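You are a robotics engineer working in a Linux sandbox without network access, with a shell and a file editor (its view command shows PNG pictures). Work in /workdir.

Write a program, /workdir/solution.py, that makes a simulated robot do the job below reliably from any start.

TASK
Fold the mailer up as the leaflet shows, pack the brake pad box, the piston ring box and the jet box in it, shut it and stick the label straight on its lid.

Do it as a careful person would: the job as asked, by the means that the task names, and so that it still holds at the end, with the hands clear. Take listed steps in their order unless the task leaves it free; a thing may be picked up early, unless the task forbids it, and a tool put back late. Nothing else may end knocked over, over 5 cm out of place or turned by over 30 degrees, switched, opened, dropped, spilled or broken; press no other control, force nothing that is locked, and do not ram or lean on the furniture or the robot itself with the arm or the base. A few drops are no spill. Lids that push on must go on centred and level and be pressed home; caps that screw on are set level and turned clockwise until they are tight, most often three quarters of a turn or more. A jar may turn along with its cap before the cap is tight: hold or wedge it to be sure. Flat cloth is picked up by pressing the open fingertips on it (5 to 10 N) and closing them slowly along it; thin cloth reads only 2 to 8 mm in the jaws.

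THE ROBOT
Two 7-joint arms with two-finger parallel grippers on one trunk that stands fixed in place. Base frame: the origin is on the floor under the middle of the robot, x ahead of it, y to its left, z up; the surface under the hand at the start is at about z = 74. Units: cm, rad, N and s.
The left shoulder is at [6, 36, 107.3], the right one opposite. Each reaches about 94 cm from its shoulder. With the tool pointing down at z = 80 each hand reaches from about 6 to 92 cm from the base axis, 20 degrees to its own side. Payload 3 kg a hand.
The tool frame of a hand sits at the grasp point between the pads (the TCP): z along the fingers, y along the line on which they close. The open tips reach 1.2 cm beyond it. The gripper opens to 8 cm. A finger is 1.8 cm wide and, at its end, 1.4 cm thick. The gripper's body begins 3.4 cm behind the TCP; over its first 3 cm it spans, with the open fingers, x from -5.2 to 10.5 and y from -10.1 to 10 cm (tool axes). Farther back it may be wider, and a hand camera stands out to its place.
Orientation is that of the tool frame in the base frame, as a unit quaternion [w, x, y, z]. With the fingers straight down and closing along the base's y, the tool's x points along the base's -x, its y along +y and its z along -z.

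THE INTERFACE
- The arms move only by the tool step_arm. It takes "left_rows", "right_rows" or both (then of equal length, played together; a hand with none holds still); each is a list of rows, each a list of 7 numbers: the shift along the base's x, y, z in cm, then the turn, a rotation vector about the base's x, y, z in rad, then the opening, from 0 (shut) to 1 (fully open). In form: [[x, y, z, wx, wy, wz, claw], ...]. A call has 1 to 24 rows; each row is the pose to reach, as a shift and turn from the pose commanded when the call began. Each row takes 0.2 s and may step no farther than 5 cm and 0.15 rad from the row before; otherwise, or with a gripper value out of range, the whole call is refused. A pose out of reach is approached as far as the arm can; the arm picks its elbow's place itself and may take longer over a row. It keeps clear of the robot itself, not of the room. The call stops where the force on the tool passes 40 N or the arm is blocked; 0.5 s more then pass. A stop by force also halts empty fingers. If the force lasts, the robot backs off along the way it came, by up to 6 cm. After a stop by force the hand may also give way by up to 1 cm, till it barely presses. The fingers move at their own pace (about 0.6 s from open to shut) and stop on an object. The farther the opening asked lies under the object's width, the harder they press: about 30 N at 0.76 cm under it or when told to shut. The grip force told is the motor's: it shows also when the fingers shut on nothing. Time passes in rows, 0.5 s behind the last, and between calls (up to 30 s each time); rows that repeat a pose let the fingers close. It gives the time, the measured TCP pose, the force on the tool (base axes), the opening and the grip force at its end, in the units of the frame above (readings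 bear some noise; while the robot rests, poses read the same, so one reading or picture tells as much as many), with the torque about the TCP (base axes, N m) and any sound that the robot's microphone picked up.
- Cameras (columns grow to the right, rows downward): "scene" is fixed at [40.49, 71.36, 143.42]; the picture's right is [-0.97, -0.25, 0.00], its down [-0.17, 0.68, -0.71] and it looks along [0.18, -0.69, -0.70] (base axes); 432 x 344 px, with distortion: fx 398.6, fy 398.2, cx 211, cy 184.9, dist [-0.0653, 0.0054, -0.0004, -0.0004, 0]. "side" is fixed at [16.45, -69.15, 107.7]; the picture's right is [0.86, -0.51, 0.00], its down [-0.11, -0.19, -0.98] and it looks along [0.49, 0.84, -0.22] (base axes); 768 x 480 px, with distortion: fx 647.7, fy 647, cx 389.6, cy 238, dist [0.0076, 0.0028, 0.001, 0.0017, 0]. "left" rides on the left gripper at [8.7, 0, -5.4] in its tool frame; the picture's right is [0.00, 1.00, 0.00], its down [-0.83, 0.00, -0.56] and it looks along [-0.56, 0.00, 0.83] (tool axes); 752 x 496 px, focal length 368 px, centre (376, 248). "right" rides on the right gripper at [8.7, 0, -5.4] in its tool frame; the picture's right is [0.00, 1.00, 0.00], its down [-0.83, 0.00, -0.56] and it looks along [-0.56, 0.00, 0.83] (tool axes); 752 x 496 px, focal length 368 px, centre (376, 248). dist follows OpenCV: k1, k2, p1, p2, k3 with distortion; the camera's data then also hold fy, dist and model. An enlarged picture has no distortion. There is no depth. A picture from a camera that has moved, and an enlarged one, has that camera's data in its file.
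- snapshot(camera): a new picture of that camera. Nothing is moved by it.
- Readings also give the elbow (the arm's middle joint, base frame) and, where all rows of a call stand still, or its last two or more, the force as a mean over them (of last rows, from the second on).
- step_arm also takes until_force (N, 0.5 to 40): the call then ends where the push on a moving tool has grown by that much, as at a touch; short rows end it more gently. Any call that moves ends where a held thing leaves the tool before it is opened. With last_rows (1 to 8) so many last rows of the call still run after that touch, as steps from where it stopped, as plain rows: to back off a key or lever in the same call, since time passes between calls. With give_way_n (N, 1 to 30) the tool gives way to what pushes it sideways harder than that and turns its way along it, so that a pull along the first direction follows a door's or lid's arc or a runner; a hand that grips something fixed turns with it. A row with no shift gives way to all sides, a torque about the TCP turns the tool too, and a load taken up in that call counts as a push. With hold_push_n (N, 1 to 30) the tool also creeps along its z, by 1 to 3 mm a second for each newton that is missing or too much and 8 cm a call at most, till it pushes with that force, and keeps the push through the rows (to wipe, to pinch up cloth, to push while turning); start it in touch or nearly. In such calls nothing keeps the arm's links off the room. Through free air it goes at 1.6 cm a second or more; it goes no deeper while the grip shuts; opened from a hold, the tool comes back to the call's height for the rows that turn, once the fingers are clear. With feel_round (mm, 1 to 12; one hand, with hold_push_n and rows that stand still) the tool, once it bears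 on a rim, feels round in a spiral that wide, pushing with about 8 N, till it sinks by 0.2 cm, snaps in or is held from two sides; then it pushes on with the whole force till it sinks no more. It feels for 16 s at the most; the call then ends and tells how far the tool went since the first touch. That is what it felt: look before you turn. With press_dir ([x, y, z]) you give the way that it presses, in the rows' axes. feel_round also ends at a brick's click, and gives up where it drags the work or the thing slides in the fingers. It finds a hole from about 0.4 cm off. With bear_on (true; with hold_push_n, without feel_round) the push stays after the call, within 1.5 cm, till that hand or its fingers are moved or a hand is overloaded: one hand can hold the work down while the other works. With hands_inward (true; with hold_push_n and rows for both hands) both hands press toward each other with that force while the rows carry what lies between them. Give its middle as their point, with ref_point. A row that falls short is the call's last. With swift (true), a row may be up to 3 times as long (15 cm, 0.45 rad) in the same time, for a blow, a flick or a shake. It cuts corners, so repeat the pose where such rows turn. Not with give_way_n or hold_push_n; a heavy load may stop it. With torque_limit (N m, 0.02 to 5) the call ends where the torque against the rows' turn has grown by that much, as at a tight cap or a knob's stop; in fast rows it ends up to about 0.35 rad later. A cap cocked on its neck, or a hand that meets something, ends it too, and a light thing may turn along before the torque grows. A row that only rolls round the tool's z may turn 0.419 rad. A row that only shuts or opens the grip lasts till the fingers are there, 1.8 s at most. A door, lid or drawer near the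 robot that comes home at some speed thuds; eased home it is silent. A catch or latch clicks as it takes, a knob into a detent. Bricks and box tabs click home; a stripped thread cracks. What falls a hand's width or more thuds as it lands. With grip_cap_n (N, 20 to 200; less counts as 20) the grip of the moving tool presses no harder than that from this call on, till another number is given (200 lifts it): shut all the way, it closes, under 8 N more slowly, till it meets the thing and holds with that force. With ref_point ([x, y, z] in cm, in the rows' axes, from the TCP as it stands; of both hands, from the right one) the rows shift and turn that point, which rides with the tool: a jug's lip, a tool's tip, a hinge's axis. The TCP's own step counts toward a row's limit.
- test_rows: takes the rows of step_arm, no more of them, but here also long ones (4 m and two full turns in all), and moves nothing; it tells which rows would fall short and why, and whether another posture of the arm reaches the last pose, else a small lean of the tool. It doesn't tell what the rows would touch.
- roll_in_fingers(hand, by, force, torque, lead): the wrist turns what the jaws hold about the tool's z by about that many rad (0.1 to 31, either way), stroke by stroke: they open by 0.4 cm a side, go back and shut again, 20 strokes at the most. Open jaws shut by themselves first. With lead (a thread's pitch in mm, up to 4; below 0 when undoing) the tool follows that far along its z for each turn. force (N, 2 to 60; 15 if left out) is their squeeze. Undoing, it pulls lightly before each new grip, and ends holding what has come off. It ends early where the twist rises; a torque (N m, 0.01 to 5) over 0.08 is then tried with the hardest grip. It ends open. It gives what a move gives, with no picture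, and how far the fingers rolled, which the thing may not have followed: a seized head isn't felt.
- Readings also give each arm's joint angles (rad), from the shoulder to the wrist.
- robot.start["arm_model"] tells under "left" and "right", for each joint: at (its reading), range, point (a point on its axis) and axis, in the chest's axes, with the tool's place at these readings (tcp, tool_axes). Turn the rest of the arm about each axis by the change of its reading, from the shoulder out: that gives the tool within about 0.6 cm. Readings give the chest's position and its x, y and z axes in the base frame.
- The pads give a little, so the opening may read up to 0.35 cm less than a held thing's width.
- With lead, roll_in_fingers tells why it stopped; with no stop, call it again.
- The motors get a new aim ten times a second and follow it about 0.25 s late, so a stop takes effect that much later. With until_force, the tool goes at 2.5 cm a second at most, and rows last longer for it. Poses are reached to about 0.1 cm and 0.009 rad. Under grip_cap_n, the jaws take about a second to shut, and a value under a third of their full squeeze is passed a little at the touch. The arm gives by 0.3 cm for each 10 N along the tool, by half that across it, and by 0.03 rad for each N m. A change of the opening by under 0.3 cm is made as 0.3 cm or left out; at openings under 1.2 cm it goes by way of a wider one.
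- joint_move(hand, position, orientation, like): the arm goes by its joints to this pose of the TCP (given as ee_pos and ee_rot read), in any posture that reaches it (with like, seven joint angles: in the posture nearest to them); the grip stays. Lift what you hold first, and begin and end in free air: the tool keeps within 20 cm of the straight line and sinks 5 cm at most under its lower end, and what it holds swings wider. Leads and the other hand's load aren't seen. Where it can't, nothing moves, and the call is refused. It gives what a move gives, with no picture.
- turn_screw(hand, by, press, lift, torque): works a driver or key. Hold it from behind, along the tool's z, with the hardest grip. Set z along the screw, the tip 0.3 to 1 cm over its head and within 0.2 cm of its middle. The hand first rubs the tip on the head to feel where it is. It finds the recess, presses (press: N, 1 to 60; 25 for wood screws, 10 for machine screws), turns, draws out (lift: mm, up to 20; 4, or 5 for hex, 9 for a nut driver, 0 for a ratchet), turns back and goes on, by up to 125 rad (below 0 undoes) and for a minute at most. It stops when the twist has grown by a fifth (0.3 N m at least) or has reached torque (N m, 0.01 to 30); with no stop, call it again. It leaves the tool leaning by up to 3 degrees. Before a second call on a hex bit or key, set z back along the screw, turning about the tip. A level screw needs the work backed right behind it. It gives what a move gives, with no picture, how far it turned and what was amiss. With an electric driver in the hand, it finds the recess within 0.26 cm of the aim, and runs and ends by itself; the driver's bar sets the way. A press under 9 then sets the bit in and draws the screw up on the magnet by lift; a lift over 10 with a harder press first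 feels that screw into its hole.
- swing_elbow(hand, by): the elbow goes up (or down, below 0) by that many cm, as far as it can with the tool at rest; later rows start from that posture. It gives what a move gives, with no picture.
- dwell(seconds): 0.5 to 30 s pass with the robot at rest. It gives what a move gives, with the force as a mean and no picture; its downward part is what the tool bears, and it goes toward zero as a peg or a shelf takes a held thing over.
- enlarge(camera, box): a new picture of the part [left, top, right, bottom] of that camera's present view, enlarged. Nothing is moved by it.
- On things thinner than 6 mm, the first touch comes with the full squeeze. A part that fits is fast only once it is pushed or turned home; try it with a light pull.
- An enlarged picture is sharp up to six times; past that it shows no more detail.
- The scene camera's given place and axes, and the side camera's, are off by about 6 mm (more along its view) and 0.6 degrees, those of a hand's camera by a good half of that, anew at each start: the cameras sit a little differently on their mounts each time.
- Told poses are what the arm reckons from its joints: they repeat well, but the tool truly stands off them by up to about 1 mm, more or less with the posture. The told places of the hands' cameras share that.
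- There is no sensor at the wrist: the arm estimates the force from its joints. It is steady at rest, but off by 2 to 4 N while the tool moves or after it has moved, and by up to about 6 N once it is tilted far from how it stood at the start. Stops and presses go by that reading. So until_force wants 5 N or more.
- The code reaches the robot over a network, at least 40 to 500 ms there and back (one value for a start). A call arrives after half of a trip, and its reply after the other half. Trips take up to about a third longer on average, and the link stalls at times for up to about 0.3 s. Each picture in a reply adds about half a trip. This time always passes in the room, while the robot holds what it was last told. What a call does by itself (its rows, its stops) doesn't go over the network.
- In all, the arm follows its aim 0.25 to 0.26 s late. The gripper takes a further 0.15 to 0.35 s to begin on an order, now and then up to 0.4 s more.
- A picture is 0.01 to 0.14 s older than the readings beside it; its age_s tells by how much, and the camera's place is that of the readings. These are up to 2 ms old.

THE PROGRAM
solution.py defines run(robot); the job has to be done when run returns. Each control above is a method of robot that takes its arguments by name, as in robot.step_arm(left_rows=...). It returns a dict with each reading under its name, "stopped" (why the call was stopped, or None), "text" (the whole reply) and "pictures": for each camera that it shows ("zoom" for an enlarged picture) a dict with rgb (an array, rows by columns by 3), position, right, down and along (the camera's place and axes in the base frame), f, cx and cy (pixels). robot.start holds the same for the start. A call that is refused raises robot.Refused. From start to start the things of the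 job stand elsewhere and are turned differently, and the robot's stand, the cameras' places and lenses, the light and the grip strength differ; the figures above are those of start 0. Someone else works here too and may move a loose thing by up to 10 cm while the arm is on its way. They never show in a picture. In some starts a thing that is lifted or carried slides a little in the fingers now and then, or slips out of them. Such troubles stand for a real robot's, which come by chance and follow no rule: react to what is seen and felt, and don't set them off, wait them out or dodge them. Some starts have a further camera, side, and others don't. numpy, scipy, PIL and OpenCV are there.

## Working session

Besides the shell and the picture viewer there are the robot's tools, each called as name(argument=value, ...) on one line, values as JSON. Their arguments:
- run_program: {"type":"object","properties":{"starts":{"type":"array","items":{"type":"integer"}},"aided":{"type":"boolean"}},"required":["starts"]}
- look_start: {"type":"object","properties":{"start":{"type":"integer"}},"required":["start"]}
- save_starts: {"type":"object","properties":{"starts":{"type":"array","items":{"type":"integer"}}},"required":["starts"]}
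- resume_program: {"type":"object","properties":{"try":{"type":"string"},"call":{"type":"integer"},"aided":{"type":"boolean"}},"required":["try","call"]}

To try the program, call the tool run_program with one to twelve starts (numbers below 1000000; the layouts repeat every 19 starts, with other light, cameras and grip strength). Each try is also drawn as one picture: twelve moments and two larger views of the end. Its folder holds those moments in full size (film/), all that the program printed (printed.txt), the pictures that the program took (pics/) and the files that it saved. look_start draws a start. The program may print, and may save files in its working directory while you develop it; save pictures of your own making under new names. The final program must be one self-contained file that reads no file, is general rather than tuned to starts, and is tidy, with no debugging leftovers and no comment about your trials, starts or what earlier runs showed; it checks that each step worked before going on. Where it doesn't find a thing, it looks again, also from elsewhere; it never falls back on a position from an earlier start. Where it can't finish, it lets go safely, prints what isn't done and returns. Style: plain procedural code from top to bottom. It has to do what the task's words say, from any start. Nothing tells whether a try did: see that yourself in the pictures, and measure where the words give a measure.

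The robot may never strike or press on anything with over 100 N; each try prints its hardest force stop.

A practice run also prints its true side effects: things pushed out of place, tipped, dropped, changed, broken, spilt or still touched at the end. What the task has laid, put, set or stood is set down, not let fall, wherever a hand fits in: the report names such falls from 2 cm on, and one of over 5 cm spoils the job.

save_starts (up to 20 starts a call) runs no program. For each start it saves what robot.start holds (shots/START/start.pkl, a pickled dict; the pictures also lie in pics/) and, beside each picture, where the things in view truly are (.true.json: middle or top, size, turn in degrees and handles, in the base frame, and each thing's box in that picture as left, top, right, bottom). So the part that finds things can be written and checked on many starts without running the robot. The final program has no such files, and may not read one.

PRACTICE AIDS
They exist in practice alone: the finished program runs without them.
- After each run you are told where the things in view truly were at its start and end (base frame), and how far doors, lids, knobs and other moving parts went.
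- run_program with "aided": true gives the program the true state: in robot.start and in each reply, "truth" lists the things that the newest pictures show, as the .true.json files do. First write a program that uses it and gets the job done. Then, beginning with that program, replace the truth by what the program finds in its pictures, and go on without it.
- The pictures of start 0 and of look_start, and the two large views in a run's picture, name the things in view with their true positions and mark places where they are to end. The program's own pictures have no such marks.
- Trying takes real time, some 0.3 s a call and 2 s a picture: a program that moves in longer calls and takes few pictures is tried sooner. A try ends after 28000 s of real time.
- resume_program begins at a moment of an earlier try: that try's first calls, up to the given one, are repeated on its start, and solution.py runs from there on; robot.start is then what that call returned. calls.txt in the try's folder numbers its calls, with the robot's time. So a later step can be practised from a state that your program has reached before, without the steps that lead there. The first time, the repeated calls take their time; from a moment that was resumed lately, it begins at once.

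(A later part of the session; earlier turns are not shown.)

```bash
cd /workdir && cut -c1-200 runs/082_start26/log.txt | grep -v "^before\|^by joints"; cat src/d_fold.py | sed -n 1,300p
```

```text
[384] chosen: Ri=91 Rt=89 M=[ 0.  -0.1  0.1  0.3  0. ] | L[1 0 0] 7.97 R[ 2 -2  0] 7.97 rooms=[0.2] standing=1 leaf=21360
[390] hover: B=89 Li=90 Lt=90 M=[ 0.  -0.1  0.1  0.3  0. ] | L[ 0 -1  1] 7.97 R[ 0 -1  0] 7.97 xy=[71.7 17.6 74. ] yaw=78.21 misfit=0.4
[400] lowered: B=89 Li=90 Lt=90 Ri=91 Rt=89 M=[ 0.  -0.1  0.1  0.3  0. ] | L[0 1 0] 6.46 R[ 1  0 -1] 7.97
[414] chosen: Ri=91 Rt=89 M=[-0.  -0.1  0.1  0.2  0. ] | L[ 1 -1  0] 7.99 R[ 1 -1  2] 7.97 rooms=[] standing=1 leaf=20760
[418] tipped: B=89 Li=90 Lt=90 Rt=89 M=[-0.  -0.1  0.1  0.2  0. ] | L[ 1  1 -2] 0.00 R[2 1 1] 7.97 way=[-0.3 -0.9]
[426] chosen: Ri=91 Rt=89 M=[-0.  -0.   0.1  0.3  0. ] | L[-2  1  0] 7.99 R[1 0 0] 7.97 rooms=[0.2] standing=0 leaf=5220
[432] hover: B=89 Li=90 Lt=90 M=[-0.  -0.   0.1  0.3  0. ] | L[-2  0 -1] 7.99 R[ 2 -1  2] 7.97 xy=[72.  18.6 74. ] yaw=72.08 misfit=0.03
[442] lowered: B=89 Li=90 Ri=91 Rt=89 M=[-0.  -0.   0.1  0.3  0. ] | L[ 0  2 -2] 5.09 R[ 2 -1 -1] 7.97
DONE 448


# ---------------------------------------------------------------- finding the blank

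TABLE = 74.0
job = {}


def survey():
    """Look over the table from three pairs of places, find the blank and calibrate the cameras on it."""
    for ahead, aside in ((0, 0), (-8, 0), (6, 8), (6, -8)):
        views = []
        for place, fingers, camera in (((48, 21, 44), (sin(12), 0, -cos(12)), (-1, 0, 0)),
                                       ((44, 17, 32), -Z, Y), ((55, 19, 34), -Z, (1, 0.4, 0))):
            go({hand: (tool(vec(*place) * (1, hand, 1) + (ahead, aside, TABLE), vec(*fingers), vec(*camera) * (1, hand, 1)), 8)
                for hand in (LEFT, RIGHT)})
            views += [look(LEFT), look(RIGHT)]
        frame, _ = search_outline(views[2:], BLANK_OUTLINE, TABLE, ((0, 110), (-60, 60)), 0.4, range(-44, 45, 2))
        job["box"], share = calibrate(views, frame)
        job["edge"], contrast = find_table_edge(views, job["box"])
        note("survey", pic=False, share=share, contrast=contrast, edge=job["edge"][0, 3])
        go({hand: tool((44, 24 * hand, TABLE + 30), -Z, hand * Y) for hand in (LEFT, RIGHT)})
        if share > 0.55:
            return
    raise Failed("the blank was not found")


def locate_label():
    """Find the label on its feeder from high up, and make sure of it from close above."""
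    level, edge = TABLE + FEEDER_TOP, job["edge"][0, 3]
    for x, y in ((20, -26), (20, -40), (8, -30), (30, -18)):
        go({RIGHT: (tool((edge + x, job["box"][1, 3] + y, TABLE + 40), -Z, -X), 8)})
        frame, _ = find_label(look(RIGHT), level, ((edge + 8, edge + 48), (-62, job["box"][1, 3])))
        go({RIGHT: frame @ tool((-4, 0, 18), -Z, -X)})
        job["label"], share = find_label(look(RIGHT), level, [(middle - 14, middle + 14) for middle in frame[:2, 3]])
        note("label", pic=False, xy=job["label"][:2, 3], yaw=yaw_of(job["label"]), share=share)
        if share > 0.75:
            return
    raise Failed("the label was not found")


def within_reach(hand, place):
    """Whether a hand that points down at this place is far enough from its shoulder for the elbow to bend so far."""
    return np.linalg.norm(place[:2] - SHOULDER * (1, hand)) > 27


def feeder_in(frame):
    """Points that cover the label and its feeder from above, in this frame."""
    parts = (((-1.85, -6, 0), (9.95, 6, 0)), ((-4.25, -3, 0), (0, 3, 0)))
    return apply(inverse(frame), np.vstack([filled(job["label"], *part) for part in parts]))


def flipping_place():
    """Where to flip the base: so far forward that the tuck flap is within reach and the side wall clears the feeder."""
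    askew = max(0, yaw_of(inverse(job["edge"]) @ job["box"]))
    for pull in np.arange(0, 20, 0.5):
        place = job["box"] @ shift(-pull, 0, 0) @ turn(Z, -askew, vec(28, 0, 0))
        crease = apply(place, (HALF_DEPTH, 0, 0))[0]
        x, y, _ = feeder_in(place).T
        if crease < job["edge"][0, 3] + 5 or crease < 45 and np.all((x > 16.5) | (y < -26.5)):
            break
    return place


def folding_places(middle):
    """Where to fold the front ears, and where the rest: at the table's edge, with room in front of the feeder."""
    at_edge = job["edge"] @ shift(HALF_DEPTH + 1.2, apply(inverse(job["edge"]), middle)[1], 0)
    for job["aside"] in np.arange(0, 8.6, 0.5):
        place = at_edge @ shift(0, job["aside"], 0)
        x, y, _ = feeder_in(place).T
        roomy = np.hypot((x - 16.7).clip(0), (np.abs(y + 19) - 8).clip(0)).min() > 1.8
        if roomy and within_reach(RIGHT, apply(place, (-8, -13.7, 0))):
            break
    for first in [place] + [at_edge @ shift(inward, 0, 0) for inward in np.arange(0, 9, 0.5)]:
        if all(within_reach(hand, apply(first, (-8, 13.7 * hand, 0))) for hand in (LEFT, RIGHT)):
            break
    return first, place


def in_box(frame):
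    return job["box"] @ frame


def leave(hand, way):
    """Draw a hand off what it pressed on, and take up its measured place again."""
    pins.pop(hand, None)
    go({hand: shift(*way) @ aim[hand]}, slack=2.5)
    aim[hand] = measured(hand)


def touch_down(hand, target, push):
    """Come down on a place until the fingers touch, and stay there with this push; False if nothing is there."""
    if not move({hand: shift(0, 0, 0.9) @ target}):
        return False
    aim[hand] = measured(hand)
    if move({hand: shift(0, 0, -1.1) @ target}, step=0.15, until_force=5):
        return False
    pins[hand] = push
    bear_down(hand)
    return True


def press_down(hand, target, push):
    if not touch_down(hand, target, push):
        raise Failed("the fingers did not find what they were to press on")


def pinch(hand, layers, what):
    """Shut a hand on so many layers of card; a stop by force halts the fingers, so they may be told again."""
    for _ in range(3):
        set_jaws(hand, 0, grip_cap_n=200)
        note("pinch " + what)
        if -0.2 < opening(hand) - layers * CARD < 0.4:
            return
    raise Failed(f"the fingers missed {what}")


def overhang(point):
    return -apply(inverse(job["edge"]) @ job["box"], point)[0]


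def view_pose(hand):
    return in_box(tool((0, 19.5 * hand, 27), -Z, hand * Y))


def refind_blank(hand):
    """Look at the flat blank again and take up its true place; how far that is from where it was thought to lie."""
    before, view = job["box"], look(hand)
    job["box"], share = fit_flat([view], before, BLANK_OUTLINE)
    if share < 0.5:
        window = [(middle - 48, middle + 48) for middle in before[:2, 3]]
        frame, _ = search_outline([view], BLANK_OUTLINE, TABLE, window, 0.4, range(-44, 45, 2))
        job["box"], share = max((job["box"], share), fit_flat([view], frame, BLANK_OUTLINE), key=lambda fit: fit[1])
    note("blank", pic=False, share=share)
    return np.linalg.norm(job["box"][:3, 3] - before[:3, 3])


def refind_side(hand):
    """Take up the blank's true place from the outline of the side wall that still lies flat under this hand."""
    outline = side_outline(hand)
    for elsewhere in ((0, 0, 0), (0, 2 * hand, 6), (3, 4 * hand, 2)):
        travel(hand, shift(*elsewhere) @ view_pose(hand), 8)
        view = look(hand)
        frame, share = fit_flat([view], job["box"], outline)
        if share < 0.6:
            window = [(middle - 42, middle + 42) for middle in job["box"][:2, 3]]
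            frame, _ = search_outline([view], outline, TABLE, window, 0.3, yaw_of(job["box"]) + np.arange(-20, 21, 2))
            frame, share = fit_flat([view], frame, outline)
        if share >= 0.6:
            job["box"] = frame
            note("side", pic=False, share=share)
            return
    raise Failed("the blank was lost from sight")


def drag_spot(hand, lean):
    """The hand on the side wall; leaning back, it leaves the front wall to the other."""
    nearer = max(0, hand * yaw_of(inverse(job["edge"]) @ job["box"]))
    return in_box(tool((-2.5 + 0.12 * lean + 0.2 * nearer, 12.0 * hand, CARD + 1.3), (-sin(lean), 0, -cos(lean)), -X))


def pin_flat_blank(pin, lean):
    """Press on the blank, with a look before and after to see that it has stayed where it was."""
    for _ in range(5):
        go({pin: shift(0, 0, 3) @ drag_spot(pin, lean), -pin: view_pose(-pin)})
        if refind_blank(-pin) < 0.8:
            if touch_down(pin, drag_spot(pin, lean), 14) and refind_blank(-pin) < 1.5:
                return
            leave(pin, (0, 0, 3))
    raise Failed("the blank could not be held down")


def drag_blank(pin, lean):
    """Press on the blank and pull it forward until its front wall stands out over the table's edge."""
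    pin_flat_blank(pin, lean)
    for _ in range(8):
        missing = 2.3 - overhang((-13.2, -7.5 * pin, 0))
        if missing < 0.3:
            return
        way = -min(missing, 4) * job["edge"][:3, 0]
        go({pin: shift(*(1.15 * way)) @ aim[pin]}, step=0.6, **pushing(pin))
        job["box"] = shift(*(0.9 * way)) @ job["box"]
        refind_blank(-pin)
    raise Failed("the blank did not slide to the table's edge")


def drag_to_edge():
    """Bring the blank to the table's edge; one hand stays on it, and the one at its nearer corner will lift it."""
    first = LEFT if yaw_of(inverse(job["edge"]) @ job["box"]) > 0 else RIGHT
    if not within_reach(first, vec(job["edge"][0, 3] - 2, job["box"][1, 3] + 7.2 * first)):
        first = -first
    job["first"], pin = first, -first
    go({pin: shift(0, 0, 22) @ drag_spot(pin, 0), first: view_pose(first)})
    drag_blank(pin, 0)
    leave(pin, (0, 0, 3))
    drag_blank(pin, 28)
    pins[pin] = 28
    bear_down(pin)


def front_grip(hand, depth=3.0, gap=0.0, tilt=0.0):
    """The hand on the flat front wall, in the blank's frame; tilt lifts it off that plane about the wall's edge."""
    edge = vec(-13.2, 7.2 * hand, CARD / 2)
    grip = turn(Z, -10 * hand, edge) @ tool(edge + (depth - TIP) * X + gap * Z, X, hand * Y)
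    return turn(Y, tilt, edge) @ grip


def take_front_wall():
    """Hook one finger under the front wall's edge, swing the wall up between the fingers and pinch it."""
    hand = job["first"]

    def fork(angle, depth, width, pitch=70):
        frame = panel_pose("front", {"front": angle}) @ front_grip(hand, depth, width / 2 - CARD / 2, pitch - angle)
        return in_box(frame), width

    def back(frame, up):
        return shift(*(up * Z - 1.4 * job["box"][:3, 0])) @ frame

    under = fork(0, 2.1, 8)[0]
    go({hand: [back(fork(0, 2.1, 8, 90)[0], 10), back(under, 3.5)]})
    go({hand: [back(under, 0), under]}, step=1.0)
    go({hand: [fork(a, 2.1 + max(0, a - 35) / 25, 8) for a in range(0, 56, 5)]}, step=1.0)
    go({hand: [fork(55, 2.9, w) for w in (7, 6, 5, 4, 3, 2, 2)] + [fork(a, 3.0, 2) for a in (60, 65, 70)]}, step=1.0)
    go({hand: [(in_box(panel_pose("front", {"front": 70}) @ front_grip(hand)), 1.3)] * 2})
    pins[-hand] = 10
    bear_down(-hand)
    pinch(hand, 1, "the front wall")
    go({hand: [in_box(panel_pose("front", {"front": a}) @ front_grip(hand)) for a in range(75, 91, 5)]})


def flipped(hand, angle, lean):
    """The hand on the front wall while the base stands on the back crease at this angle."""
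    hinge = vec(HALF_DEPTH, 0, CARD / 2 + 0.15 * min(1, angle / 30))
    return in_box(turn(Y, angle, hinge) @ panel_pose("front", {"front": lean - angle}) @ front_grip(hand))


def flap_pin(hand):
    """The hand on the tuck flap, leaning away from the hand that swings the base; the right one spares the feeder."""
    fingers, camera = ((0, -sin(18), -cos(18)), (-0.5, -0.9, 0)) if hand == LEFT else ((-sin(12), sin(4), -1), (-1, 0.6, 0))
    return tool((28.3, 6.1 * hand, CARD + TIP + 0.3), fingers, camera)


def crease_back_wall():
    """Hold the tuck flap down and swing the base over by its front wall, so that the back wall stays raised."""
    hand = job["first"]
    pin = -hand
    leave(pin, (2, 0, 9))
    go({pin: (in_box(tool((6, 22 * pin, 22), -Z, -X)), 0)})
    go({hand: flipped(hand, 10, 90)})
    first, job["place"] = folding_places(job["box"][:3, 3])
    job["box"] = flipping_place()
    go({hand: flipped(hand, 10, 90)}, step=1.5, spin=0.06)
    spot = in_box(flap_pin(pin))
    go({pin: [in_box(tool((22, 13 * pin, 17), -Z, -X)), shift(0, 0, 7) @ spot]})
    press_down(pin, spot, 12)
    go({hand: [flipped(hand, a, 90 + a / 14) for a in range(16, 137, 8)]})
    note("flipped")
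    wait(20)
    go({hand: [flipped(hand, a, 90 + a / 14) for a in range(130, 79, -10)]})
    leave(pin, (0, 0, 2))
    go({pin: [shift(0, 0, 8) @ spot, in_box(tool((24, 15 * pin, 16), -Z, -X)), in_box(tool((10, 32 * pin, 25), -Z, -X))]})
    go({hand: [flipped(hand, a, 90 + a / 14) for a in range(72, 7, -8)]})
    job["box"] = first
    go({hand: flipped(hand, 8, 90)}, step=1.5, spin=0.06)
    go({hand: flipped(hand, 1, 90)}, step=0.4)
    pin_side_wall(pin)
    let_go = shift(*(-1.8 * job["box"][:3, 0])) @ aim[hand]
    go({hand: [(None, 4), (None, 8), (None, 8), let_go, shift(0, 0, 6) @ let_go]}, step=1.5)
    refind_side(hand)
    if pin == LEFT:
        change_pin(RIGHT)


def pin_side_wall(hand):
    spot = in_box(tool((0.7, 19.6 * hand, CARD + TIP), -Z, hand * Y))
    travel(hand, shift(0, 0, 14) @ spot, 7)
    go({hand: shift(0, 0, 3) @ spot})
    press_down(hand, spot, 22)


def front_push(hand, angle):
    """The hand, shut and upright, against the front wall's edge or, once that has passed the top, on its face."""
    folded = panel_pose("front", {"front": angle})
    tip = apply(folded, (-HALF_DEPTH - WALL, 0, 0)) - 1.77 * Z if angle < 90 else apply(folded, (-HALF_DEPTH - 5.3, 0, 0))
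    aside = next((y for y in (5.5, 2.5, 0) if within_reach(hand, apply(job["box"], (-14.6, y * hand, 0)))), -3)
    return in_box(tool(tip + (-0.9, aside * hand, TIP), -Z, -X))


def set_front_wall(hand):
    before = shift(*(-1.5 * job["box"][:3, 0])) @ front_push(hand, 32)
    travel(hand, shift(0, 0, 14) @ before, 0)
    go({hand: before})
    go({hand: [front_push(hand, a) for a in range(32, 141, 6)]}, step=1.0)
    go({hand: [front_push(hand, a) for a in range(142, 159, 2)]}, step=0.3, slack=2.5)
    wait(28)
    go({hand: [front_push(hand, a) for a in range(155, 69, -5)]}, step=0.8)
    leave(hand, (0, 0, 6))
    note("set", pic=False)
```

```bash
cd /workdir && cat src/d_fold.py | sed -n 300,560p
```

```text
def ear_fork(hand, angle):
    """The hand astride the front ear from above, with the ear at this angle; the wrist can't follow it below 30 degrees."""
    crease = vec(-HALF_DEPTH - 0.2, EAR_Y * hand, 0)
    fork = tool(crease + (0, 4.0 * hand, 3.3 + TIP), -Z, -hand * Y) @ turn(Z, hand * max(0, 30 - angle))
    return in_box(turn(Z, -hand * angle, crease) @ fork)


def front_ear_way(hand):
    """Poses and jaw widths that lead one finger round the front ear's crease while the other backs the wall."""
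    way = []
    for angle in range(30, 161, 10):
        x = -HALF_DEPTH + 3.8 * sin(angle) - 0.15 * cos(angle) - 2.0 * np.clip((100 - angle) / 50, 0, 1)
        y = EAR_Y + 3.8 * cos(angle) + 0.15 * sin(angle) + 0.9
        backing = -HALF_DEPTH - 0.15 - 1.3 * np.clip((150 - angle) / 30, 0, 1)
        width = max(3.0 if angle < 130 else 1.3, x - backing)
        way.append((tool((x - width / 2, y * hand, 3.3 + TIP), -Z, hand * Y), width))
    return way + [(tool((-HALF_DEPTH + 0.15, 6.8 * hand, 3.3 + TIP), -Z, hand * Y), 1.3)]


def fold_front_ear(hand):
    astride = shift(*(-0.9 * job["box"][:3, 0])) @ ear_fork(hand, 0)
    travel(hand, shift(0, 0, 9) @ astride, 7)
    go({hand: astride})
    go({hand: [(ear_fork(hand, 0), 1.3)] * 3 + [(ear_fork(hand, 10), 1.0)]})
    go({hand: [ear_fork(hand, a) for a in range(10, 141, 10)]})
    wait(3)
    go({hand: [ear_fork(hand, a) for a in range(130, 79, -10)]})
    go({hand: shift(0, 0, 5.5) @ aim[hand]})
    way = [(in_box(p), width) for p, width in front_ear_way(hand)]
    go({hand: [(shift(0, 0, 5.5) @ way[0][0], way[0][1]), way[0]]})
    go({hand: way[:8]}, step=0.6)
    go({hand: way[8:]}, step=0.3)
    pinch(hand, 2, "a front ear")
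    wait(2)


def release_front_ear(hand):
    go({hand: [(in_box(p), width) for p, width in front_ear_way(hand)[-1:-10:-1]]}, step=0.4)
    go({hand: shift(*(2 * hand * job["box"][:3, 1])) @ aim[hand]})
    leave(hand, (0, 0, 9))
    note("ear set")


def from_side(hand, x, y, pitch=24):
    """A hand that comes in from its side as low as it can, with the middle between its fingertips over this place."""
    height = CARD + 0.45 + 5.17 * cos(pitch) - 5.7 * sin(pitch)
    return tool((x, y * hand, height), (0, -hand * cos(pitch), -sin(pitch)), Z) @ shift(0, 0, -TIP)


def back_ear_way(hand):
    entry = ((6.3, 16.4, 1.6, 7), (6.3, 14.2, 1.6, 7), (4.6, 14.2, 1.6, 7), (4.3, 14.2, 0, 7), (4.0, 14.2, 0, 6))
    way = [(shift(0, 0, up) @ from_side(hand, x, y, 36), width) for x, y, up, width in entry]
    for angle in range(0, 126, 5):
        width = np.interp(angle, (0, 60, 85, 105), (5.2, 3.5, 3.0, 0))
        x = HALF_DEPTH - 4.2 * sin(angle) + 0.15 * cos(angle) - FINGER * np.clip((angle - 75) / 40, 0, 1)
        y = EAR_Y + 4.2 * cos(angle) + 0.15 * sin(angle) + 0.5
        way.append((from_side(hand, x - width / 2, y, np.interp(angle, (45, 100), (36, 24))), width))
    return way


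def back_hold(hand):
    return from_side(hand, HALF_DEPTH - 0.15, 7.4)


def back_squeeze_way(hand):
    wide, middle = 5.5, 6.6
    astride = from_side(hand, middle, 7.4)
    entry = [shift(0, 0, 1.6) @ from_side(hand, middle, y, 36) for y in (15.5, 11.5)] + [astride]
    return [(in_box(frame), wide) for frame in entry] + [
        (in_box(between(astride, back_hold(hand), k / 8)), wide + (1.3 - wide) * k / 8) for k in range(1, 9)]


def fold_back_ear(hand):
    way = [(in_box(p), width) for p, width in back_ear_way(hand)]
    above = shift(*(4 * hand * job["box"][:3, 1] + 14 * Z)) @ way[0][0]
    unwind(hand)
    go({hand: [(in_box(tool((1, 24 * hand, 18), -Z, hand * Y)), 7), above, shift(0, 0, 3) @ way[0][0]]})
    go({hand: way[:2]}, step=1.0)
    go({hand: way[2:]}, step=0.6)
    wait(3)
    way = back_squeeze_way(hand)
    go({hand: [in_box(from_side(hand, 2, 11)), in_box(shift(0, 0, 1.6) @ from_side(hand, 2, 15.5, 36))] + way[:1] * 3}, step=1.0)
    go({hand: way[1:]}, step=0.6)
    pinch(hand, 2, "a back ear")


def release_back_wall(hand):
    way = back_squeeze_way(hand)[::-1]
    go({hand: way}, step=0.8)
    go({hand: shift(*(4 * hand * job["box"][:3, 1] + 14 * Z)) @ aim[hand]})
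    aim[hand] = measured(hand)
    note("released")


def slide_mailer(hand, place):
    """Slide the mailer to a place with the hand that holds it."""
    go({hand: place @ inverse(job["box"]) @ aim[hand]}, step=0.8)
    job["box"] = place


def change_pin(hand):
    """Hold the blank down with this hand and free the other."""
    pin_side_wall(hand)
    leave(-hand, (0, 0, 14))
    refind_side(-hand)


def fold_front_ears():
    set_front_wall(LEFT)
    fold_front_ear(LEFT)
    release_front_ear(LEFT)
    change_pin(LEFT)
    fold_front_ear(RIGHT)
    if np.linalg.norm(job["place"][:2, 3] - job["box"][:2, 3]) > 0.6:
        leave(LEFT, (0, 0, 3))
        slide_mailer(RIGHT, job["place"])
        pin_side_wall(LEFT)
    release_front_ear(RIGHT)
    refind_side(RIGHT)


def fold_back_ears():
    fold_back_ear(RIGHT)
    release_back_wall(RIGHT)
    go({RIGHT: in_box(tool((1, -24, 18), -Z, -Y))})
    change_pin(RIGHT)
    fold_back_ear(LEFT)
    leave(RIGHT, (0, 0, 14))


def side_point(hand, outer, roll, along, inner):
    """A point on the outside of a side wall, measured from its top, with the outer wall and the roll at these angles."""
    first = np.interp(roll, (0, 100, 180), (0, 68, 90))
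    folds = {("outer", hand): outer, ("top", hand): first, ("inner", hand): roll - first}
    if inner:
        return apply(panel_pose(("inner", hand), folds), (0, (17.61 + along) * hand, 0))
    return apply(panel_pose(("outer", hand), folds), (0, (16.92 - along) * hand, 0))


def leaning(hand, lean, tip, width, inner=False):
    """A hand that leans out to its side with its jaws across the side wall.

    tip is the end of the outer finger's pad, or with inner the far edge of the inner fingertip.
    """
    across = width / 2 + FINGER if inner else -width / 2
    return in_box(tool(tip - 0.3 * X, (0, -hand * sin(lean), -cos(lean)), -X) @ shift(0, hand * across, -TIP)), width


def raise_side_wall(hand):
    """Tip the box with the other hand, get a finger under the side wall, stand it up and begin the roll."""
    refind_side(hand)
    level = aim[-hand]
    tipped = in_box(turn(X, 6 * hand, vec(0, -14.7 * hand, 0))) @ inverse(job["box"]) @ level
    under = leaning(hand, 45, vec(0, 22.9 * hand, 1.7), 8)[0]
    outside = shift(*(2.5 * hand * job["box"][:3, 1])) @ under
    go({hand: [shift(0, 0, 14) @ outside, shift(0, 0, 3) @ outside]})
    go({-hand: tipped}, spin=0.03)
    go({hand: [outside, under]}, step=0.8)
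    way = []
    for outer in range(12, 91, 6):
        sunk = np.interp(outer, (12, 40, 90), (2.0, 2.8, 3.3))
        edge = side_point(hand, outer, outer / 9, 6.84, True)
        slant = min(45, 90 - outer * 10 / 9)
        way.append(leaning(hand, 45, edge - sunk * vec(0, hand * sin(slant), cos(slant)), 8))
    go({hand: way[:1], -hand: level}, step=0.5, spin=0.03)
    go({hand: way[1:]}, step=0.8)
    bend = [leaning(hand, 45, side_point(hand, 90, roll, 3.3, True), 8) for roll in range(15, 41, 5)]
    go({hand: bend}, step=0.4)
    wait(8)
    go({hand: bend[::-1] + way[:4:-1]})
    clear = aim[hand] @ shift(0, 0, -5)
    go({hand: [clear] + [(clear @ shift(0, 4 * hand, 0), 0)] * 4})


def roll_pose(hand, roll):
    """The hand with one fingertip on the outer wall and one on the inner."""
    low = side_point(hand, 90, roll, np.interp(roll, (60, 100, 170), (1.2, 2.8, 3.5)), False)
    high = side_point(hand, 90, roll, np.interp(roll, (60, 100, 170), (2.2, 3.0, 3.5)), True)
    span = high - low
    return leaning(hand, np.degrees(np.arctan2(span[2], -hand * span[1])), low, np.linalg.norm(span))


def roll_side_wall(hand):
    def push(outer, roll, width):
        return leaning(hand, 45, side_point(hand, outer, roll, 3.5, True), width, inner=True)

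    go({hand: push(32, 20, 0)})
    go({hand: [push(outer, 20, 0) for outer in range(35, 91, 5)] + [push(90, roll, 0) for roll in (26, 32, 38)]}, step=0.6)
    go({hand: [push(90, 38, width) for width in (1.5, 1.5, 2, 2.5, 3, 3.5, 4, 4.5, 4.5, 4.5)]})
    note("opened", pic=False)
    go({hand: [roll_pose(hand, roll) for roll in range(60, 141, 5)]}, step=0.4, spin=0.05)
    note("140")
    lock_side_wall(hand)


def astride_wall(hand, lean, reach):
    """The hand astride a rolled wall, its inner fingertip this far inside the wall's outer face."""
    off = 2.4 * sin(max(0, -lean))
    return leaning(hand, lean, vec(0.3, (HALF_WIDTH + CARD / 2 + off) * hand, 3.4), reach + off)


def rock_wall(hand):
    """Close on the wall with the inner finger rising, so that the tabs ride over the base, then rock them down."""
    closing = ((-10, 2.9), (-10, 2.4), (-7.7, 1.9), (-5, 1.5), (0, 0.9))
    go({hand: [astride_wall(hand, *stop) for stop in closing for _ in range(3)]}, step=0.3, spin=0.04)
    tab("closed", hand)
    grip = inverse(job["box"]) @ aim[hand]
    inward = shift(0, 0, -0.35) @ turn(X, 13 * hand, vec(0, (HALF_WIDTH + CARD / 2) * hand, 4.6))
    go({hand: in_box(inward @ grip)}, step=0.3, spin=0.03)
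    tab("inward", hand)


def lock_side_wall(hand):
    """Work the tabs into their slots and press the wall home with the palm, which then sinks lower than before."""
    go({hand: astride_wall(hand, 5, 3.2)}, step=0.3, spin=0.04)
    state["sounds"] = ""
    for attempt in range(5):
        rock_wall(hand)
        if attempt or "click" in state["sounds"]:
            over = astride_wall(hand, 0, 1.0)[0]
            go({hand: [(None, 1.8)] * 3 + [over]}, spin=0.05)
            move({hand: shift(0, 0, -1.4) @ over}, step=0.1, until_force=18)
            depth = measured(hand)[2, 3] - TIP - job["box"][2, 3]
            tab("pressed %.2f" % depth, hand)
            go({hand: over})
            if depth < (3.05 if state["sounds"].count("click") >= 2 else 2.78):
                return
    raise Failed("a side wall did not lock")


def let_go_of_wall(hand):
    go({hand: [(None, 1.5), (None, 3.5), (None, 3.5)]})
    go({hand: shift(0, 0, 9) @ aim[hand]})
    aim[hand] = measured(hand)
    note("off", clicks=state["sounds"].count("click"))


def hold_front_wall(hand):
    grip = in_box(tool((-HALF_DEPTH - 0.1, 7.0 * hand, 5.4), -Z, hand * Y))
    travel(hand, shift(0, 0, 8) @ grip, 6)
    go({hand: shift(0, 0, 3.5) @ grip})
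    go({hand: grip}, step=0.6)
    go({hand: [(None, 1.3)] * 3})
    pinch(hand, 1, "the front wall")


def let_go_of_front_wall(hand):
    go({hand: [(None, 1.5), (None, 4), (None, 4)]})
    go({hand: shift(0, 0, 9) @ aim[hand]})
    go_park(LEFT, RIGHT)


def slide_back():
    """Slide the mailer back from the boxes, and on until the left hand has room to work on its side."""
    place = job["box"] @ shift(max(0, 38 - job["box"][0, 3]), -job["aside"], 0)
    while not within_reach(LEFT, apply(place, (-8, 13.7, 0))):
        place = place @ shift(0, -0.5, 0)
    slide_mailer(RIGHT, place)
```

```bash
cd /workdir && cat src/f_shut.py src/g_label.py src/h_run.py src/x_exp.py final.py
```

```text
# ---------------------------------------------------------------- shutting

LID_AT = 6.4
WING_DRIFT = 0.4  # Folding the wings pushes the mailer back by this much.


def move_mailer_in():
    """Slide the packed mailer to where both arms can work on its lid, well away from the feeder."""
    x, y, z = job["box"][:3, 3]
    place = upright(max(x, 46), max(y, job["label"][1, 3] + 30, -2), z, yaw_of(job["edge"]))
    if np.linalg.norm(place[:2, 3] - (x, y)) > 2.5:
        hold_front_wall(RIGHT)
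        slide_mailer(RIGHT, shift(x - place[0, 3], 0, 0) @ place)
        note("slid y", pic=False)
        slide_mailer(RIGHT, place)
        let_go_of_front_wall(RIGHT)
        look_into_mailer(LEFT)
        go_park(LEFT)


def hold_flap(hand):
    """Pinch the tuck flap from above, near the wing that the other hand is going to fold."""
    grip = in_box(tool((LID_AT, -4 * hand, 21.7 + TIP), -Z, hand * Y))
    go({hand: [park(hand), (shift(0, 0, 7) @ grip, 6)]})
    go({hand: grip}, step=1.0)
    go({hand: [(None, 1.3)] * 3})
    pinch(hand, 1, "the tuck flap")


def let_go_of_flap(hand):
    go({hand: [(None, 1.5), (None, 5), (None, 5), shift(0, 0, 8) @ aim[hand]]}, step=1.5)


def beside_lid(hand, front, rear, y):
    """A hand that comes in level from its side, with its pads at these places along the mailer."""
    return in_box(tool(((front + rear) / 2, y * hand, 13.6), (0, -hand * cos(8), -sin(8)), Z) @ shift(0, 0, -TIP)), rear - front


def wing_way(hand):
    """One finger leads the wing round its crease while the other stays behind the lid."""
    way = []
    for angle in range(0, 161, 5):
        radius = np.interp(angle, (60, 130), (4.2, 2.9))
        front = LID_AT - radius * sin(angle) + 0.15 * cos(angle) + FINGER * np.clip((100 - angle) / 25, 0, 1)
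        rear = max(front + 1.3, LID_AT + np.interp(angle, (110, 150), (1.4, 0.2)))
        way.append(beside_lid(hand, front, rear, WING_Y + radius * cos(angle) + 0.15 * sin(angle)))
    return way


def fold_wing(hand):
    outside, behind = (beside_lid(hand, 9.0, 10.3, y) for y in (18, 12.9))
    go({hand: [park(hand), (shift(*(4 * hand * job["box"][:3, 1] + 6 * Z)) @ outside[0], 1.3), outside]})
    go({hand: behind}, step=2)
    way = wing_way(hand)
    go({hand: way[:19]}, step=0.5)
    go({hand: way[19:]}, step=0.25)


def release_wing(hand):
    go({hand: wing_way(hand)[:17:-1]}, step=0.4)
    go({hand: shift(*(5 * hand * job["box"][:3, 1])) @ aim[hand]}, step=1.5)
    go({hand: shift(*(6 * hand * job["box"][:3, 1] + 8 * Z)) @ aim[hand]})
    go_park(hand)
    note("wing set")


def fold_wings():
    """Fold both wings in; the right hand stays on its wing and keeps the lid upright."""
    hold_flap(RIGHT)
    fold_wing(LEFT)
    go({LEFT: beside_lid(LEFT, LID_AT - 1.15, LID_AT + 0.15, 5.3)}, step=0.25)
    wait(8)
    note("wing held")
    release_wing(LEFT)
    let_go_of_flap(RIGHT)
    go_park(RIGHT)
    hold_flap(LEFT)
    fold_wing(RIGHT)
    go({RIGHT: beside_lid(RIGHT, LID_AT - 0.8, LID_AT + 0.5, 6.0)})
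    pinch(RIGHT, 2, "a wing")
    let_go_of_flap(LEFT)
    job["box"] = in_box(shift(WING_DRIFT, 0, 0))


def lid_frame(lid):
    """The lid's frame when it has come this far from upright: x runs to the flap's crease, z out of its inner face."""
    return turn(Y, -lid, vec(HALF_DEPTH + 0.1, 0, 7.26)) @ shift(HALF_DEPTH + 0.15, 0, 7.26) @ turn(Y, -89)


def over_flap(hand, lid, flap, room=0.0, radius=4.2):
    """The hand across the flap's crease: one fingertip on the flap, the other this far off the lid."""
    across, along = vec(sin(33), 0, cos(33)), vec(-cos(33), 0, sin(33))
    touch = vec(12 + radius * cos(flap) + 0.15 * sin(flap), -2 * hand, radius * sin(flap) - 0.15 * cos(flap))
    pad = touch - across * FINGER * np.clip((65 - flap) / 20, 0, 1)
    width = max(1.3, (pad[2] + 0.15 + room) / cos(33))
    return in_box(lid_frame(lid) @ tool(pad - across * width / 2, along, hand * Y) @ shift(0, 0, -TIP)), width


def fold_flap(hand):
    behind = shift(*(1.5 * job["box"][:3, 0])) @ over_flap(hand, 0, 0)[0]
    go({hand: [(shift(0, 0, 7) @ behind, 1.3), behind]})
    go({hand: [over_flap(hand, 0, flap, 1.5) for flap in range(0, 91, 5)]}, step=0.4)
    go({hand: [over_flap(hand, 0, flap, room) for flap, room in ((96, 1.5), (102, 1.2), (108, 0.8), (110, 0.4), (110, 0.2), (110, 0.2))]}, step=0.3)
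    note("flap 110")


def hold_side_wall(hand):
    """Press on the outer edge of a side wall's top, leaning out of the lid's way."""
    spot = in_box(tool((-0.5, 10.05 * hand, RIM - 0.1), (0, -hand * sin(40), -cos(40)), hand * Y)) @ shift(0, 0, -TIP)
    go({hand: [(shift(*(6 * hand * job["box"][:3, 1] + 10 * Z)) @ spot, 4.5), shift(*(1.5 * hand * job["box"][:3, 1] + 3 * Z)) @ spot]})
    press_down(hand, spot, 10)
    note("wall held", at=(0, 0, 11), r=16)


def lower_lid(hand):
    """Lead the flap in behind the front wall; where it lands on that wall, lift it and push it farther in."""
    hold_side_wall(-hand)
    go({hand: [over_flap(hand, lid, 117, -0.2) for lid in range(2, 51, 2)]}, step=0.4)
    note("lid 50", at=(0, 0, 11), r=16)
    for _ in range(4):
        if move({hand: [over_flap(hand, lid, 117, -0.2) for lid in range(52, 67, 2)]}, step=0.4, until_force=10):
            note("lid 66", at=(0, 0, 11), r=16)
            leave(-hand, -2 * hand * job["box"][:3, 1] + 3 * Z)
            go({-hand: shift(*(-5 * hand * job["box"][:3, 1] + 8 * Z)) @ aim[-hand]})
            go_park(-hand)
            return
        note("flap touched", at=(0, 0, 11), r=16)
        go({hand: over_flap(hand, 50, 117, -0.2)}, step=0.4)
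        job["box"] = in_box(shift(0.3, 0, 0))
        go({hand: over_flap(hand, 50, 117, -0.2)}, step=0.4)
    raise Failed("the tuck flap did not go in")


def on_lid(hand, lid, tilt, width, radius=8.4):
    """The hand with its rear fingertip on the lid and the other out in front of it."""
    tip = apply(lid_frame(lid), (radius, -2 * hand, -CARD / 2))
    return in_box(tool(tip, (sin(tilt), 0, -cos(tilt)), hand * Y) @ shift(0, -hand * width / 2, -TIP)), width


def push_lid_down(hand):
    """Press the lid home; the fingertips then stand lower than the tops of the side walls."""
    go({hand: [on_lid(hand, 67, 20, 5.0), on_lid(hand, 69, 10, 5.5), on_lid(hand, 72, 0, 6.2)]}, step=0.4, spin=0.05)
    go({hand: [on_lid(hand, lid, 0, 6.2) for lid in range(74, 87, 2)]}, step=0.3)
    for push in (12, 18, 25):
        move({hand: shift(0, 0, -1.5) @ on_lid(hand, 86, 0, 6.2)[0]}, step=0.1, until_force=push)
        height = measured(hand)[2, 3] - TIP - job["box"][2, 3]
        note("lid down", z=height)
        wait(3)
        go({hand: shift(0, 0, 2.5) @ aim[hand]}, step=1)
        if height < RIM:
            go({hand: shift(0, 0, 12) @ aim[hand]})
            note("lid free")
            return
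    raise Failed("the lid did not go down")


# ---------------------------------------------------------------- the label

PINCH, LABEL_BEND = 1.5, 2.83


def label_grip(tip, width, pitch):
    """The right hand pointing along the label and down by pitch, with its lower pad's end at this point."""
    return tool(tip, (cos(pitch), 0, -sin(pitch)), -Y) @ shift(0, -width / 2, -TIP)


def holds_label():
    return opening(RIGHT) > 0.01


def peel_label():
    """Get a finger under the label's free end, bend that end up, pinch it, and peel the label off."""
    def at(x, z, width):
        return job["label"] @ label_grip(vec(x - LABEL[0] / 2, 0, z), width, 70), width

    def bent(angle, width):
        return at(LABEL_BEND * (1 - cos(angle)) + PINCH * cos(70), LABEL_BEND * sin(angle) - PINCH * sin(70), width)

    if not (move({RIGHT: [at(-1, 8, 8), at(-1, 1, 8)]}, step=2.5) and move({RIGHT: [at(-1, -2.0, 8), at(0.45, -2.0, 8)]}, step=0.6)):
        leave(RIGHT, (-1, 0, 8))
        return False
    go({RIGHT: [bent(angle, 8) for angle in range(0, 61, 10)]}, step=0.25)
    note("label bent", at=apply(inverse(job["box"]), job["label"][:3, 3]), r=9)
    go({RIGHT: [bent(60, width) for width in np.arange(7.5, -0.1, -0.5)] + [bent(60, 0)] * 2})
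    note("label pinched", at=apply(inverse(job["box"]), job["label"][:3, 3]), r=9)
    go({RIGHT: at(3.2, 4.8, 0)}, step=0.3)
    go({RIGHT: at(4.0, 12.0, 0)}, step=1.0)
    note("label lifted", at=apply(inverse(job["box"]), job["label"][:3, 3]) + (0, 0, 5), r=12)
    return holds_label()


def take_label():
    for _ in range(3):
        locate_label()
        if peel_label():
            return
    raise Failed("the label did not come off its feeder")


def label_place():
    return in_box(shift(0.1, -2, 7.15))


def on_label(x):
    """The left hand with the far edges of its fingertips on the label, leaning away from the right hand."""
    return label_place() @ tool((x - 0.7, 0, 0.2), (-sin(15), 0, -cos(15)), X + 0.2 * Y) @ shift(0, 0, -TIP)


def over_lid(x, z, width=0, pitch=30):
    """The right hand with the label, this far from its place on the lid."""
    return label_place() @ label_grip(vec(x + PINCH - LABEL[0] / 2, 0, z), width, pitch), width


def lay_label():
    """Lay the label's far end on the lid, pin it there and draw the sticky finger out from under its near end."""
    go({RIGHT: [over_lid(1.2, 12, pitch=70), over_lid(1.2, 9), over_lid(1.2, 6)]}, step=2.5)
    lab("label over")
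    if not holds_label():
        raise Failed("the label slipped out of the fingers")
    spot = on_label(2.2)
    above = [(in_box(tool((10, 14, 22), -Z, X + Y)), 1.5), shift(0, 0, 8) @ spot @ shift(3, 0, 0)]
    for farther in (0.3, 1.0, 1.5):
        go({RIGHT: [over_lid(1.2, 4.0), over_lid(farther + 0.4, 2.9), over_lid(farther, 1.6)]}, step=0.35)
        go({LEFT: above + [shift(0, 0, 2.5) @ spot]})
        press_down(LEFT, spot, 10)
        lab("label pinned")
        go({RIGHT: [over_lid(farther, 1.6, width) for width in (0.5, 1, 1.5, 2, 2, 2)]})
        go({RIGHT: over_lid(-1.5, 1.6, 2)}, step=0.15)
        go({RIGHT: over_lid(-4, 1.6, 2)}, step=0.4)
        lab("label left")
        leave(LEFT, (0, 0, 2))
        go({LEFT: above[::-1] + [park(LEFT)]})
        go({RIGHT: over_lid(-4, 4, 2)}, step=1.0)
        go({RIGHT: [over_lid(-4, 4, width) for width in (1.5, 1, 0.5, 0, 0, 0)]})
        if not holds_label():
            go({RIGHT: [over_lid(-4, 10, 2), over_lid(-2, 14, 2, 70)]})
            travel(RIGHT, *park(RIGHT))
            return
    raise Failed("the label stayed on the finger")


def press_label():
    """Press the label on all over, from its far end to its near end."""
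    for x in (2.9, 0, -2.9):
        for width in (0, 2.8):
            spot = label_place() @ tool((x, 0, TIP + 0.03 * x), -Z, -X)
            go({LEFT: [(shift(0, 0, 2.5 if x < 2 or width else 8) @ spot, width)] * 3})
            press_down(LEFT, spot, 10)
            wait(1)
            note("pressed", pic=False)
            leave(LEFT, (0, 0, 2.5))


def check_label():
    go({LEFT: (shift(0, 0, 8) @ aim[LEFT], 8)})
    view = look_into_mailer(LEFT)
    go({LEFT: park(LEFT)})
    frame, share = find_label(view, TABLE + 7.2, [(middle - 14, middle + 14) for middle in job["box"][:2, 3]])
    off = inverse(label_place()) @ frame
    note("label on lid", at=(0, -2, 8), r=12, xy=off[:2, 3], yaw=yaw_of(off), share=share)
    if share < 0.6 or np.linalg.norm(off[:2, 3]) > 1.5 or abs(yaw_of(off)) > 4:
        raise Failed("the label does not lie straight in its place")


# ---------------------------------------------------------------- the job

def fold_side_wall(hand):
    raise_side_wall(hand)
    roll_side_wall(hand)
    let_go_of_wall(hand)


def fold_mailer():
    survey()
    locate_label()
    drag_to_edge()
    take_front_wall()
    crease_back_wall()
    fold_front_ears()
    fold_back_ears()
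    fold_side_wall(RIGHT)
    hold_front_wall(RIGHT)
    release_back_wall(LEFT)
    slide_back()
    fold_side_wall(LEFT)
    make_room()
    let_go_of_front_wall(RIGHT)


def shut_mailer():
    move_mailer_in()
    fold_wings()
    fold_flap(LEFT)
    release_wing(RIGHT)
    lower_lid(LEFT)
    push_lid_down(LEFT)
    go_park(LEFT)


def label_mailer():
    take_label()
    look_into_mailer(LEFT)
    go_park(LEFT)
    lay_label()
    press_label()
    check_label()


def let_go():
    """Set down a box that is still held, open the fingers and draw both hands clear."""
    pins.clear()
    for hand in (LEFT, RIGHT):
        aim[hand] = measured(hand)
    if jaws[LEFT] == 0 and opening(LEFT) > 3:
        set_down()
    for hand in (LEFT, RIGHT):
        set_jaws(hand, min(8, opening(hand) + 2))
        move({hand: aim[hand] @ shift(0, 0, -6)}, step=1.0)
        move({hand: shift(0, 0, 10) @ aim[hand]}, step=2.0)


def run(robot):
    begin(robot)
    left_to_do = ["folding the mailer", "packing the boxes", "shutting the lid", "sticking the label on"]
    try:
        fold_mailer()
        left_to_do.pop(0)
        pack()
        left_to_do.pop(0)
        shut_mailer()
        left_to_do.pop(0)
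        label_mailer()
        print("The mailer is folded, packed, shut and labelled.")
    except (Failed, robot.Refused) as trouble:
        print(f"Stopped because {trouble}. Not done: {', '.join(left_to_do)}.")
        let_go()


def lab(tag, pic=True):
    note(tag, at=(-1, -2, 8), r=8, pic=pic)
    t = DEV["truth"].get("label")
    if t: print("     label", np.round(apply(inverse(label_place()), t["centre"]), 2), round(t["yaw"] + 90 - yaw_of(job["box"]), 1), round(t["tilt"]))


def tab(tag, hand=RIGHT):
    n = NAME[hand]
    if not DEV.get("notes", True): return
    o = state["robot"].enlarge(camera="scene", box=[0, 0, 432, 344])
    T = {t["name"]: t for t in o.get("truth", [])}; save_ck(str(DEV["n"]))
    a, b, c = (T.get("mailer %s %s" % (n, k), {"now": 0})["now"] for k in ("outer wall", "wall top", "inner wall"))
    print("[%d] %s o%.1f t%.1f i%.1f | F%s w%.2f z%.2f clicks %d" % (DEV["n"], tag, a, b, c, np.round(force(hand)).astype(int), opening(hand), measured(hand)[2, 3] - TIP - 74, state["sounds"].count("click")))
import glob,re,ast
src=''.join(open(f).read() for f in sorted(glob.glob('src/[a-h]_*.py')))
src=''.join(l for l in src.splitlines(True) if not re.match(r'\s*(note|tab|arms|lab)\(',l))
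src=src.replace('job["edge"], contrast = find_table_edge','job["edge"], _ = find_table_edge')
compile(src,'solution.py','exec'); open('solution.py','w').write(src); print(len(src.splitlines()),'lines')
import lint; lint.lint(unused=True)
```

```bash
cd /workdir && sed -n 60,172p src/b_vision.py; grep -n "force(" src/*.py | cut -c1-100; grep -n "INNER_WALL\|WALL_TOP" src/*.py | cut -c1-120
```

```text
def fit_edges(views, model, guess, spread, reaches=(12, 8, 5, 3, 2), step=0.12):
    """Fit numbers to the edges in pictures.

    model(numbers, view) gives pixels on the edges, pixels a little farther along them, and which
    of them may be darker inside than outside. Returns the numbers and the share of edges found.
    """
    guess, spread = np.array(guess, float), np.array(spread, float)
    numbers, share = guess.copy(), 0.0
    for reach in reaches:
        slopes, misses, weights = [], [], []
        for view in views:
            pixels, ahead, either_way = model(numbers, view)
            keep = in_sight(view, pixels, reach)
            if not keep.any():
                continue
            along = (ahead - pixels)[keep]
            normals = along[:, ::-1] * (-1, 1) / (np.linalg.norm(along, axis=1, keepdims=True) + 1e-9)
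            miss, drop = find_steps(view, pixels[keep], normals, reach, either_way[keep])
            nudged = [model(numbers + 0.01 * nudge, view)[0] - pixels for nudge in np.diag(spread)]
            slopes.append(np.stack([100 * (n[keep] * normals).sum(1) for n in nudged], 1))
            misses.append(miss)
            weights.append(np.clip(drop / step, 0, 1) ** 2)
        if not slopes:
            return numbers, 0.0
        slope, miss, weight = np.vstack(slopes), np.concatenate(misses), np.concatenate(weights)
        change, rest = np.zeros(len(guess)), miss
        for scale in (reach, reach / 2, reach / 3, reach / 4):
            trust = 0.5 * weight / (1 + (rest / scale) ** 2) ** 2
            change = np.linalg.solve(slope.T @ (slope * trust[:, None]) + np.eye(len(guess)),
                                     slope.T @ (trust * miss) - (numbers - guess) / spread)
            rest = miss - slope @ change
        numbers = numbers + change * spread
        share = float(np.mean((np.abs(rest) < 1.2) & (weight > 0.5)))
    return numbers, share


def outline_pixels(view, frame, outline, correction=None):
    """An outline of card as the camera sees it: where a cut edge faces the camera, the middle of it."""
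    points, ways = outline
    eye = apply(inverse(frame), view["told"][:3, 3])
    facing = (np.cross(ways, Z) * (eye - points)).sum(1) > 0
    points = points - np.outer(facing, Z) * np.minimum(points[:, 2:], CARD) / 2
    return (project(view, apply(frame, points), correction), project(view, apply(frame, points + 0.1 * ways), correction),
            np.zeros(len(points), bool))


def search_outline(views, outline, level, window, cell, yaws):
    """Slide and turn the outline of a light shape over the pictures; the best place and its score."""
    points, ways = outline
    xs, ys = (np.arange(low, high, cell) for low, high in window)
    slope, count = np.zeros((2, len(xs), len(ys))), np.full((len(xs), len(ys)), 1e-6)
    for view in views:
        light, seen = plan_view(view, "light", shift(0, 0, level + points[0, 2]), xs, ys)
        gradient = np.array(np.gradient(cv2.GaussianBlur(np.log(light), (0, 0), 1.5)))
        slope += seen * gradient / (np.hypot(*gradient) + 0.04)
        count += seen
    slope /= count
    best, radius = (-1.0, None), int(np.linalg.norm(points, axis=1).max() / cell) + 1
    for yaw in yaws:
        cells = np.round(apply(turn(Z, yaw), points)[:, :2] / cell).astype(int)
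        inward = apply(turn(Z, yaw + 90), ways)
        score = 0
        for axis in (0, 1):
            kernel = np.zeros((2 * radius + 1, 2 * radius + 1))
            np.add.at(kernel, (radius - cells[:, 0], radius - cells[:, 1]), inward[:, axis] / len(points))
            score = score + fftconvolve(slope[axis], kernel, "same")
        i, j = np.unravel_index(score.argmax(), score.shape)
        if score[i, j] > best[0]:
            best = (score[i, j], upright(xs[i], ys[j], level, yaw))
    return best[1], best[0]


def fit_flat(views, frame, outline, reaches=(16, 12, 8, 5, 3, 2), glare=0.001):
    """Fit the place of a thing to the outline of parts that lie flat; with glare it may look that much larger."""
    def model(n, view):
        return outline_pixels(view, frame @ upright(n[0], n[1], 0, n[2]), (outline[0] * (1 + n[3]), outline[1]))

    n, share = fit_edges(views, model, (0, 0, 0, 0), (3, 3, 6, glare), reaches)
    return frame @ upright(n[0], n[1], 0, n[2]), share


def calibrate(views, frame):
    """Fit the blank together with the way the two hand cameras really sit."""
    def model(n, view):
        correction = n[4:10] if view["hand"] == LEFT else n[10:]
        return outline_pixels(view, frame @ upright(*n[:4]), BLANK_OUTLINE, correction)

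    n, share = fit_edges(views, model, np.zeros(16), [2, 2, 0.1, 4, *MOUNT_ERROR, *MOUNT_ERROR], (14, 10, 6, 4, 3, 2))
    mount[LEFT], mount[RIGHT] = n[4:10], n[10:]
    return frame @ upright(*n[:4]), share


def find_table_edge(views, frame):
    """The table's front edge as a frame on it, x pointing over the table: wood is browner than the floor."""
    xs, ys = np.arange(10, frame[0, 3] + 2, 0.1), frame[1, 3] + np.arange(-34, 34, 0.5)
    rise, count = np.zeros((len(xs) - 8, len(ys))), np.full((len(xs) - 8, len(ys)), 1e-6)
    grid = np.stack([*np.meshgrid(xs, ys, indexing="ij"), np.zeros((len(xs), len(ys)))], -1)
    local = apply(inverse(frame), grid)
    bare = (np.abs(local[..., 1]) > 16) & (local[..., 0] < -7) | (np.abs(local[..., 1]) > 25.5) | (local[..., 0] < -14)
    for view in views:
        rgb, seen = plan_view(view, "rgb", shift(0, 0, frame[2, 3]), xs, ys)
        brown = cv2.GaussianBlur(np.log((rgb[..., 0] + 8) / (rgb[..., 2] + 8)), (0, 0), 1.5)
        valid = (seen & bare)[8:] & (seen & bare)[:-8]
        rise += valid * np.clip(brown[8:] - brown[:-8], -0.4, 0.4)
        count += valid
    rise /= count
    best = (-1.0, None)
    for yaw in np.arange(-20, 20.1, 0.5):
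        rows = np.arange(len(rise))[:, None] - np.round((ys - frame[1, 3]) * np.tan(np.radians(yaw)) / 0.1).astype(int)
        score = (rise[rows.clip(0, len(rise) - 1), np.arange(len(ys))]).mean(1)
        if score.max() > best[0]:
            best = (score.max(), upright(xs[score.argmax() + 4], frame[1, 3], frame[2, 3], yaw))
    return best[1], best[0]
src/c_motion.py:22:def force(hand):
src/x_exp.py:15:    print("[%d] %s o%.1f t%.1f i%.1f | F%s w%.2f z%.2f clicks %d" % (DEV["n"], tag, 
src/z_dev.py:48:    print("[%d] %s: %s | L%s %.2f R%s %.2f" % (DEV["n"], tag, txt, np.round(force(LE
src/a_geom.py:106:WALL, WALL_TOP, INNER_WALL = 7.07, 0.69, 6.84
```

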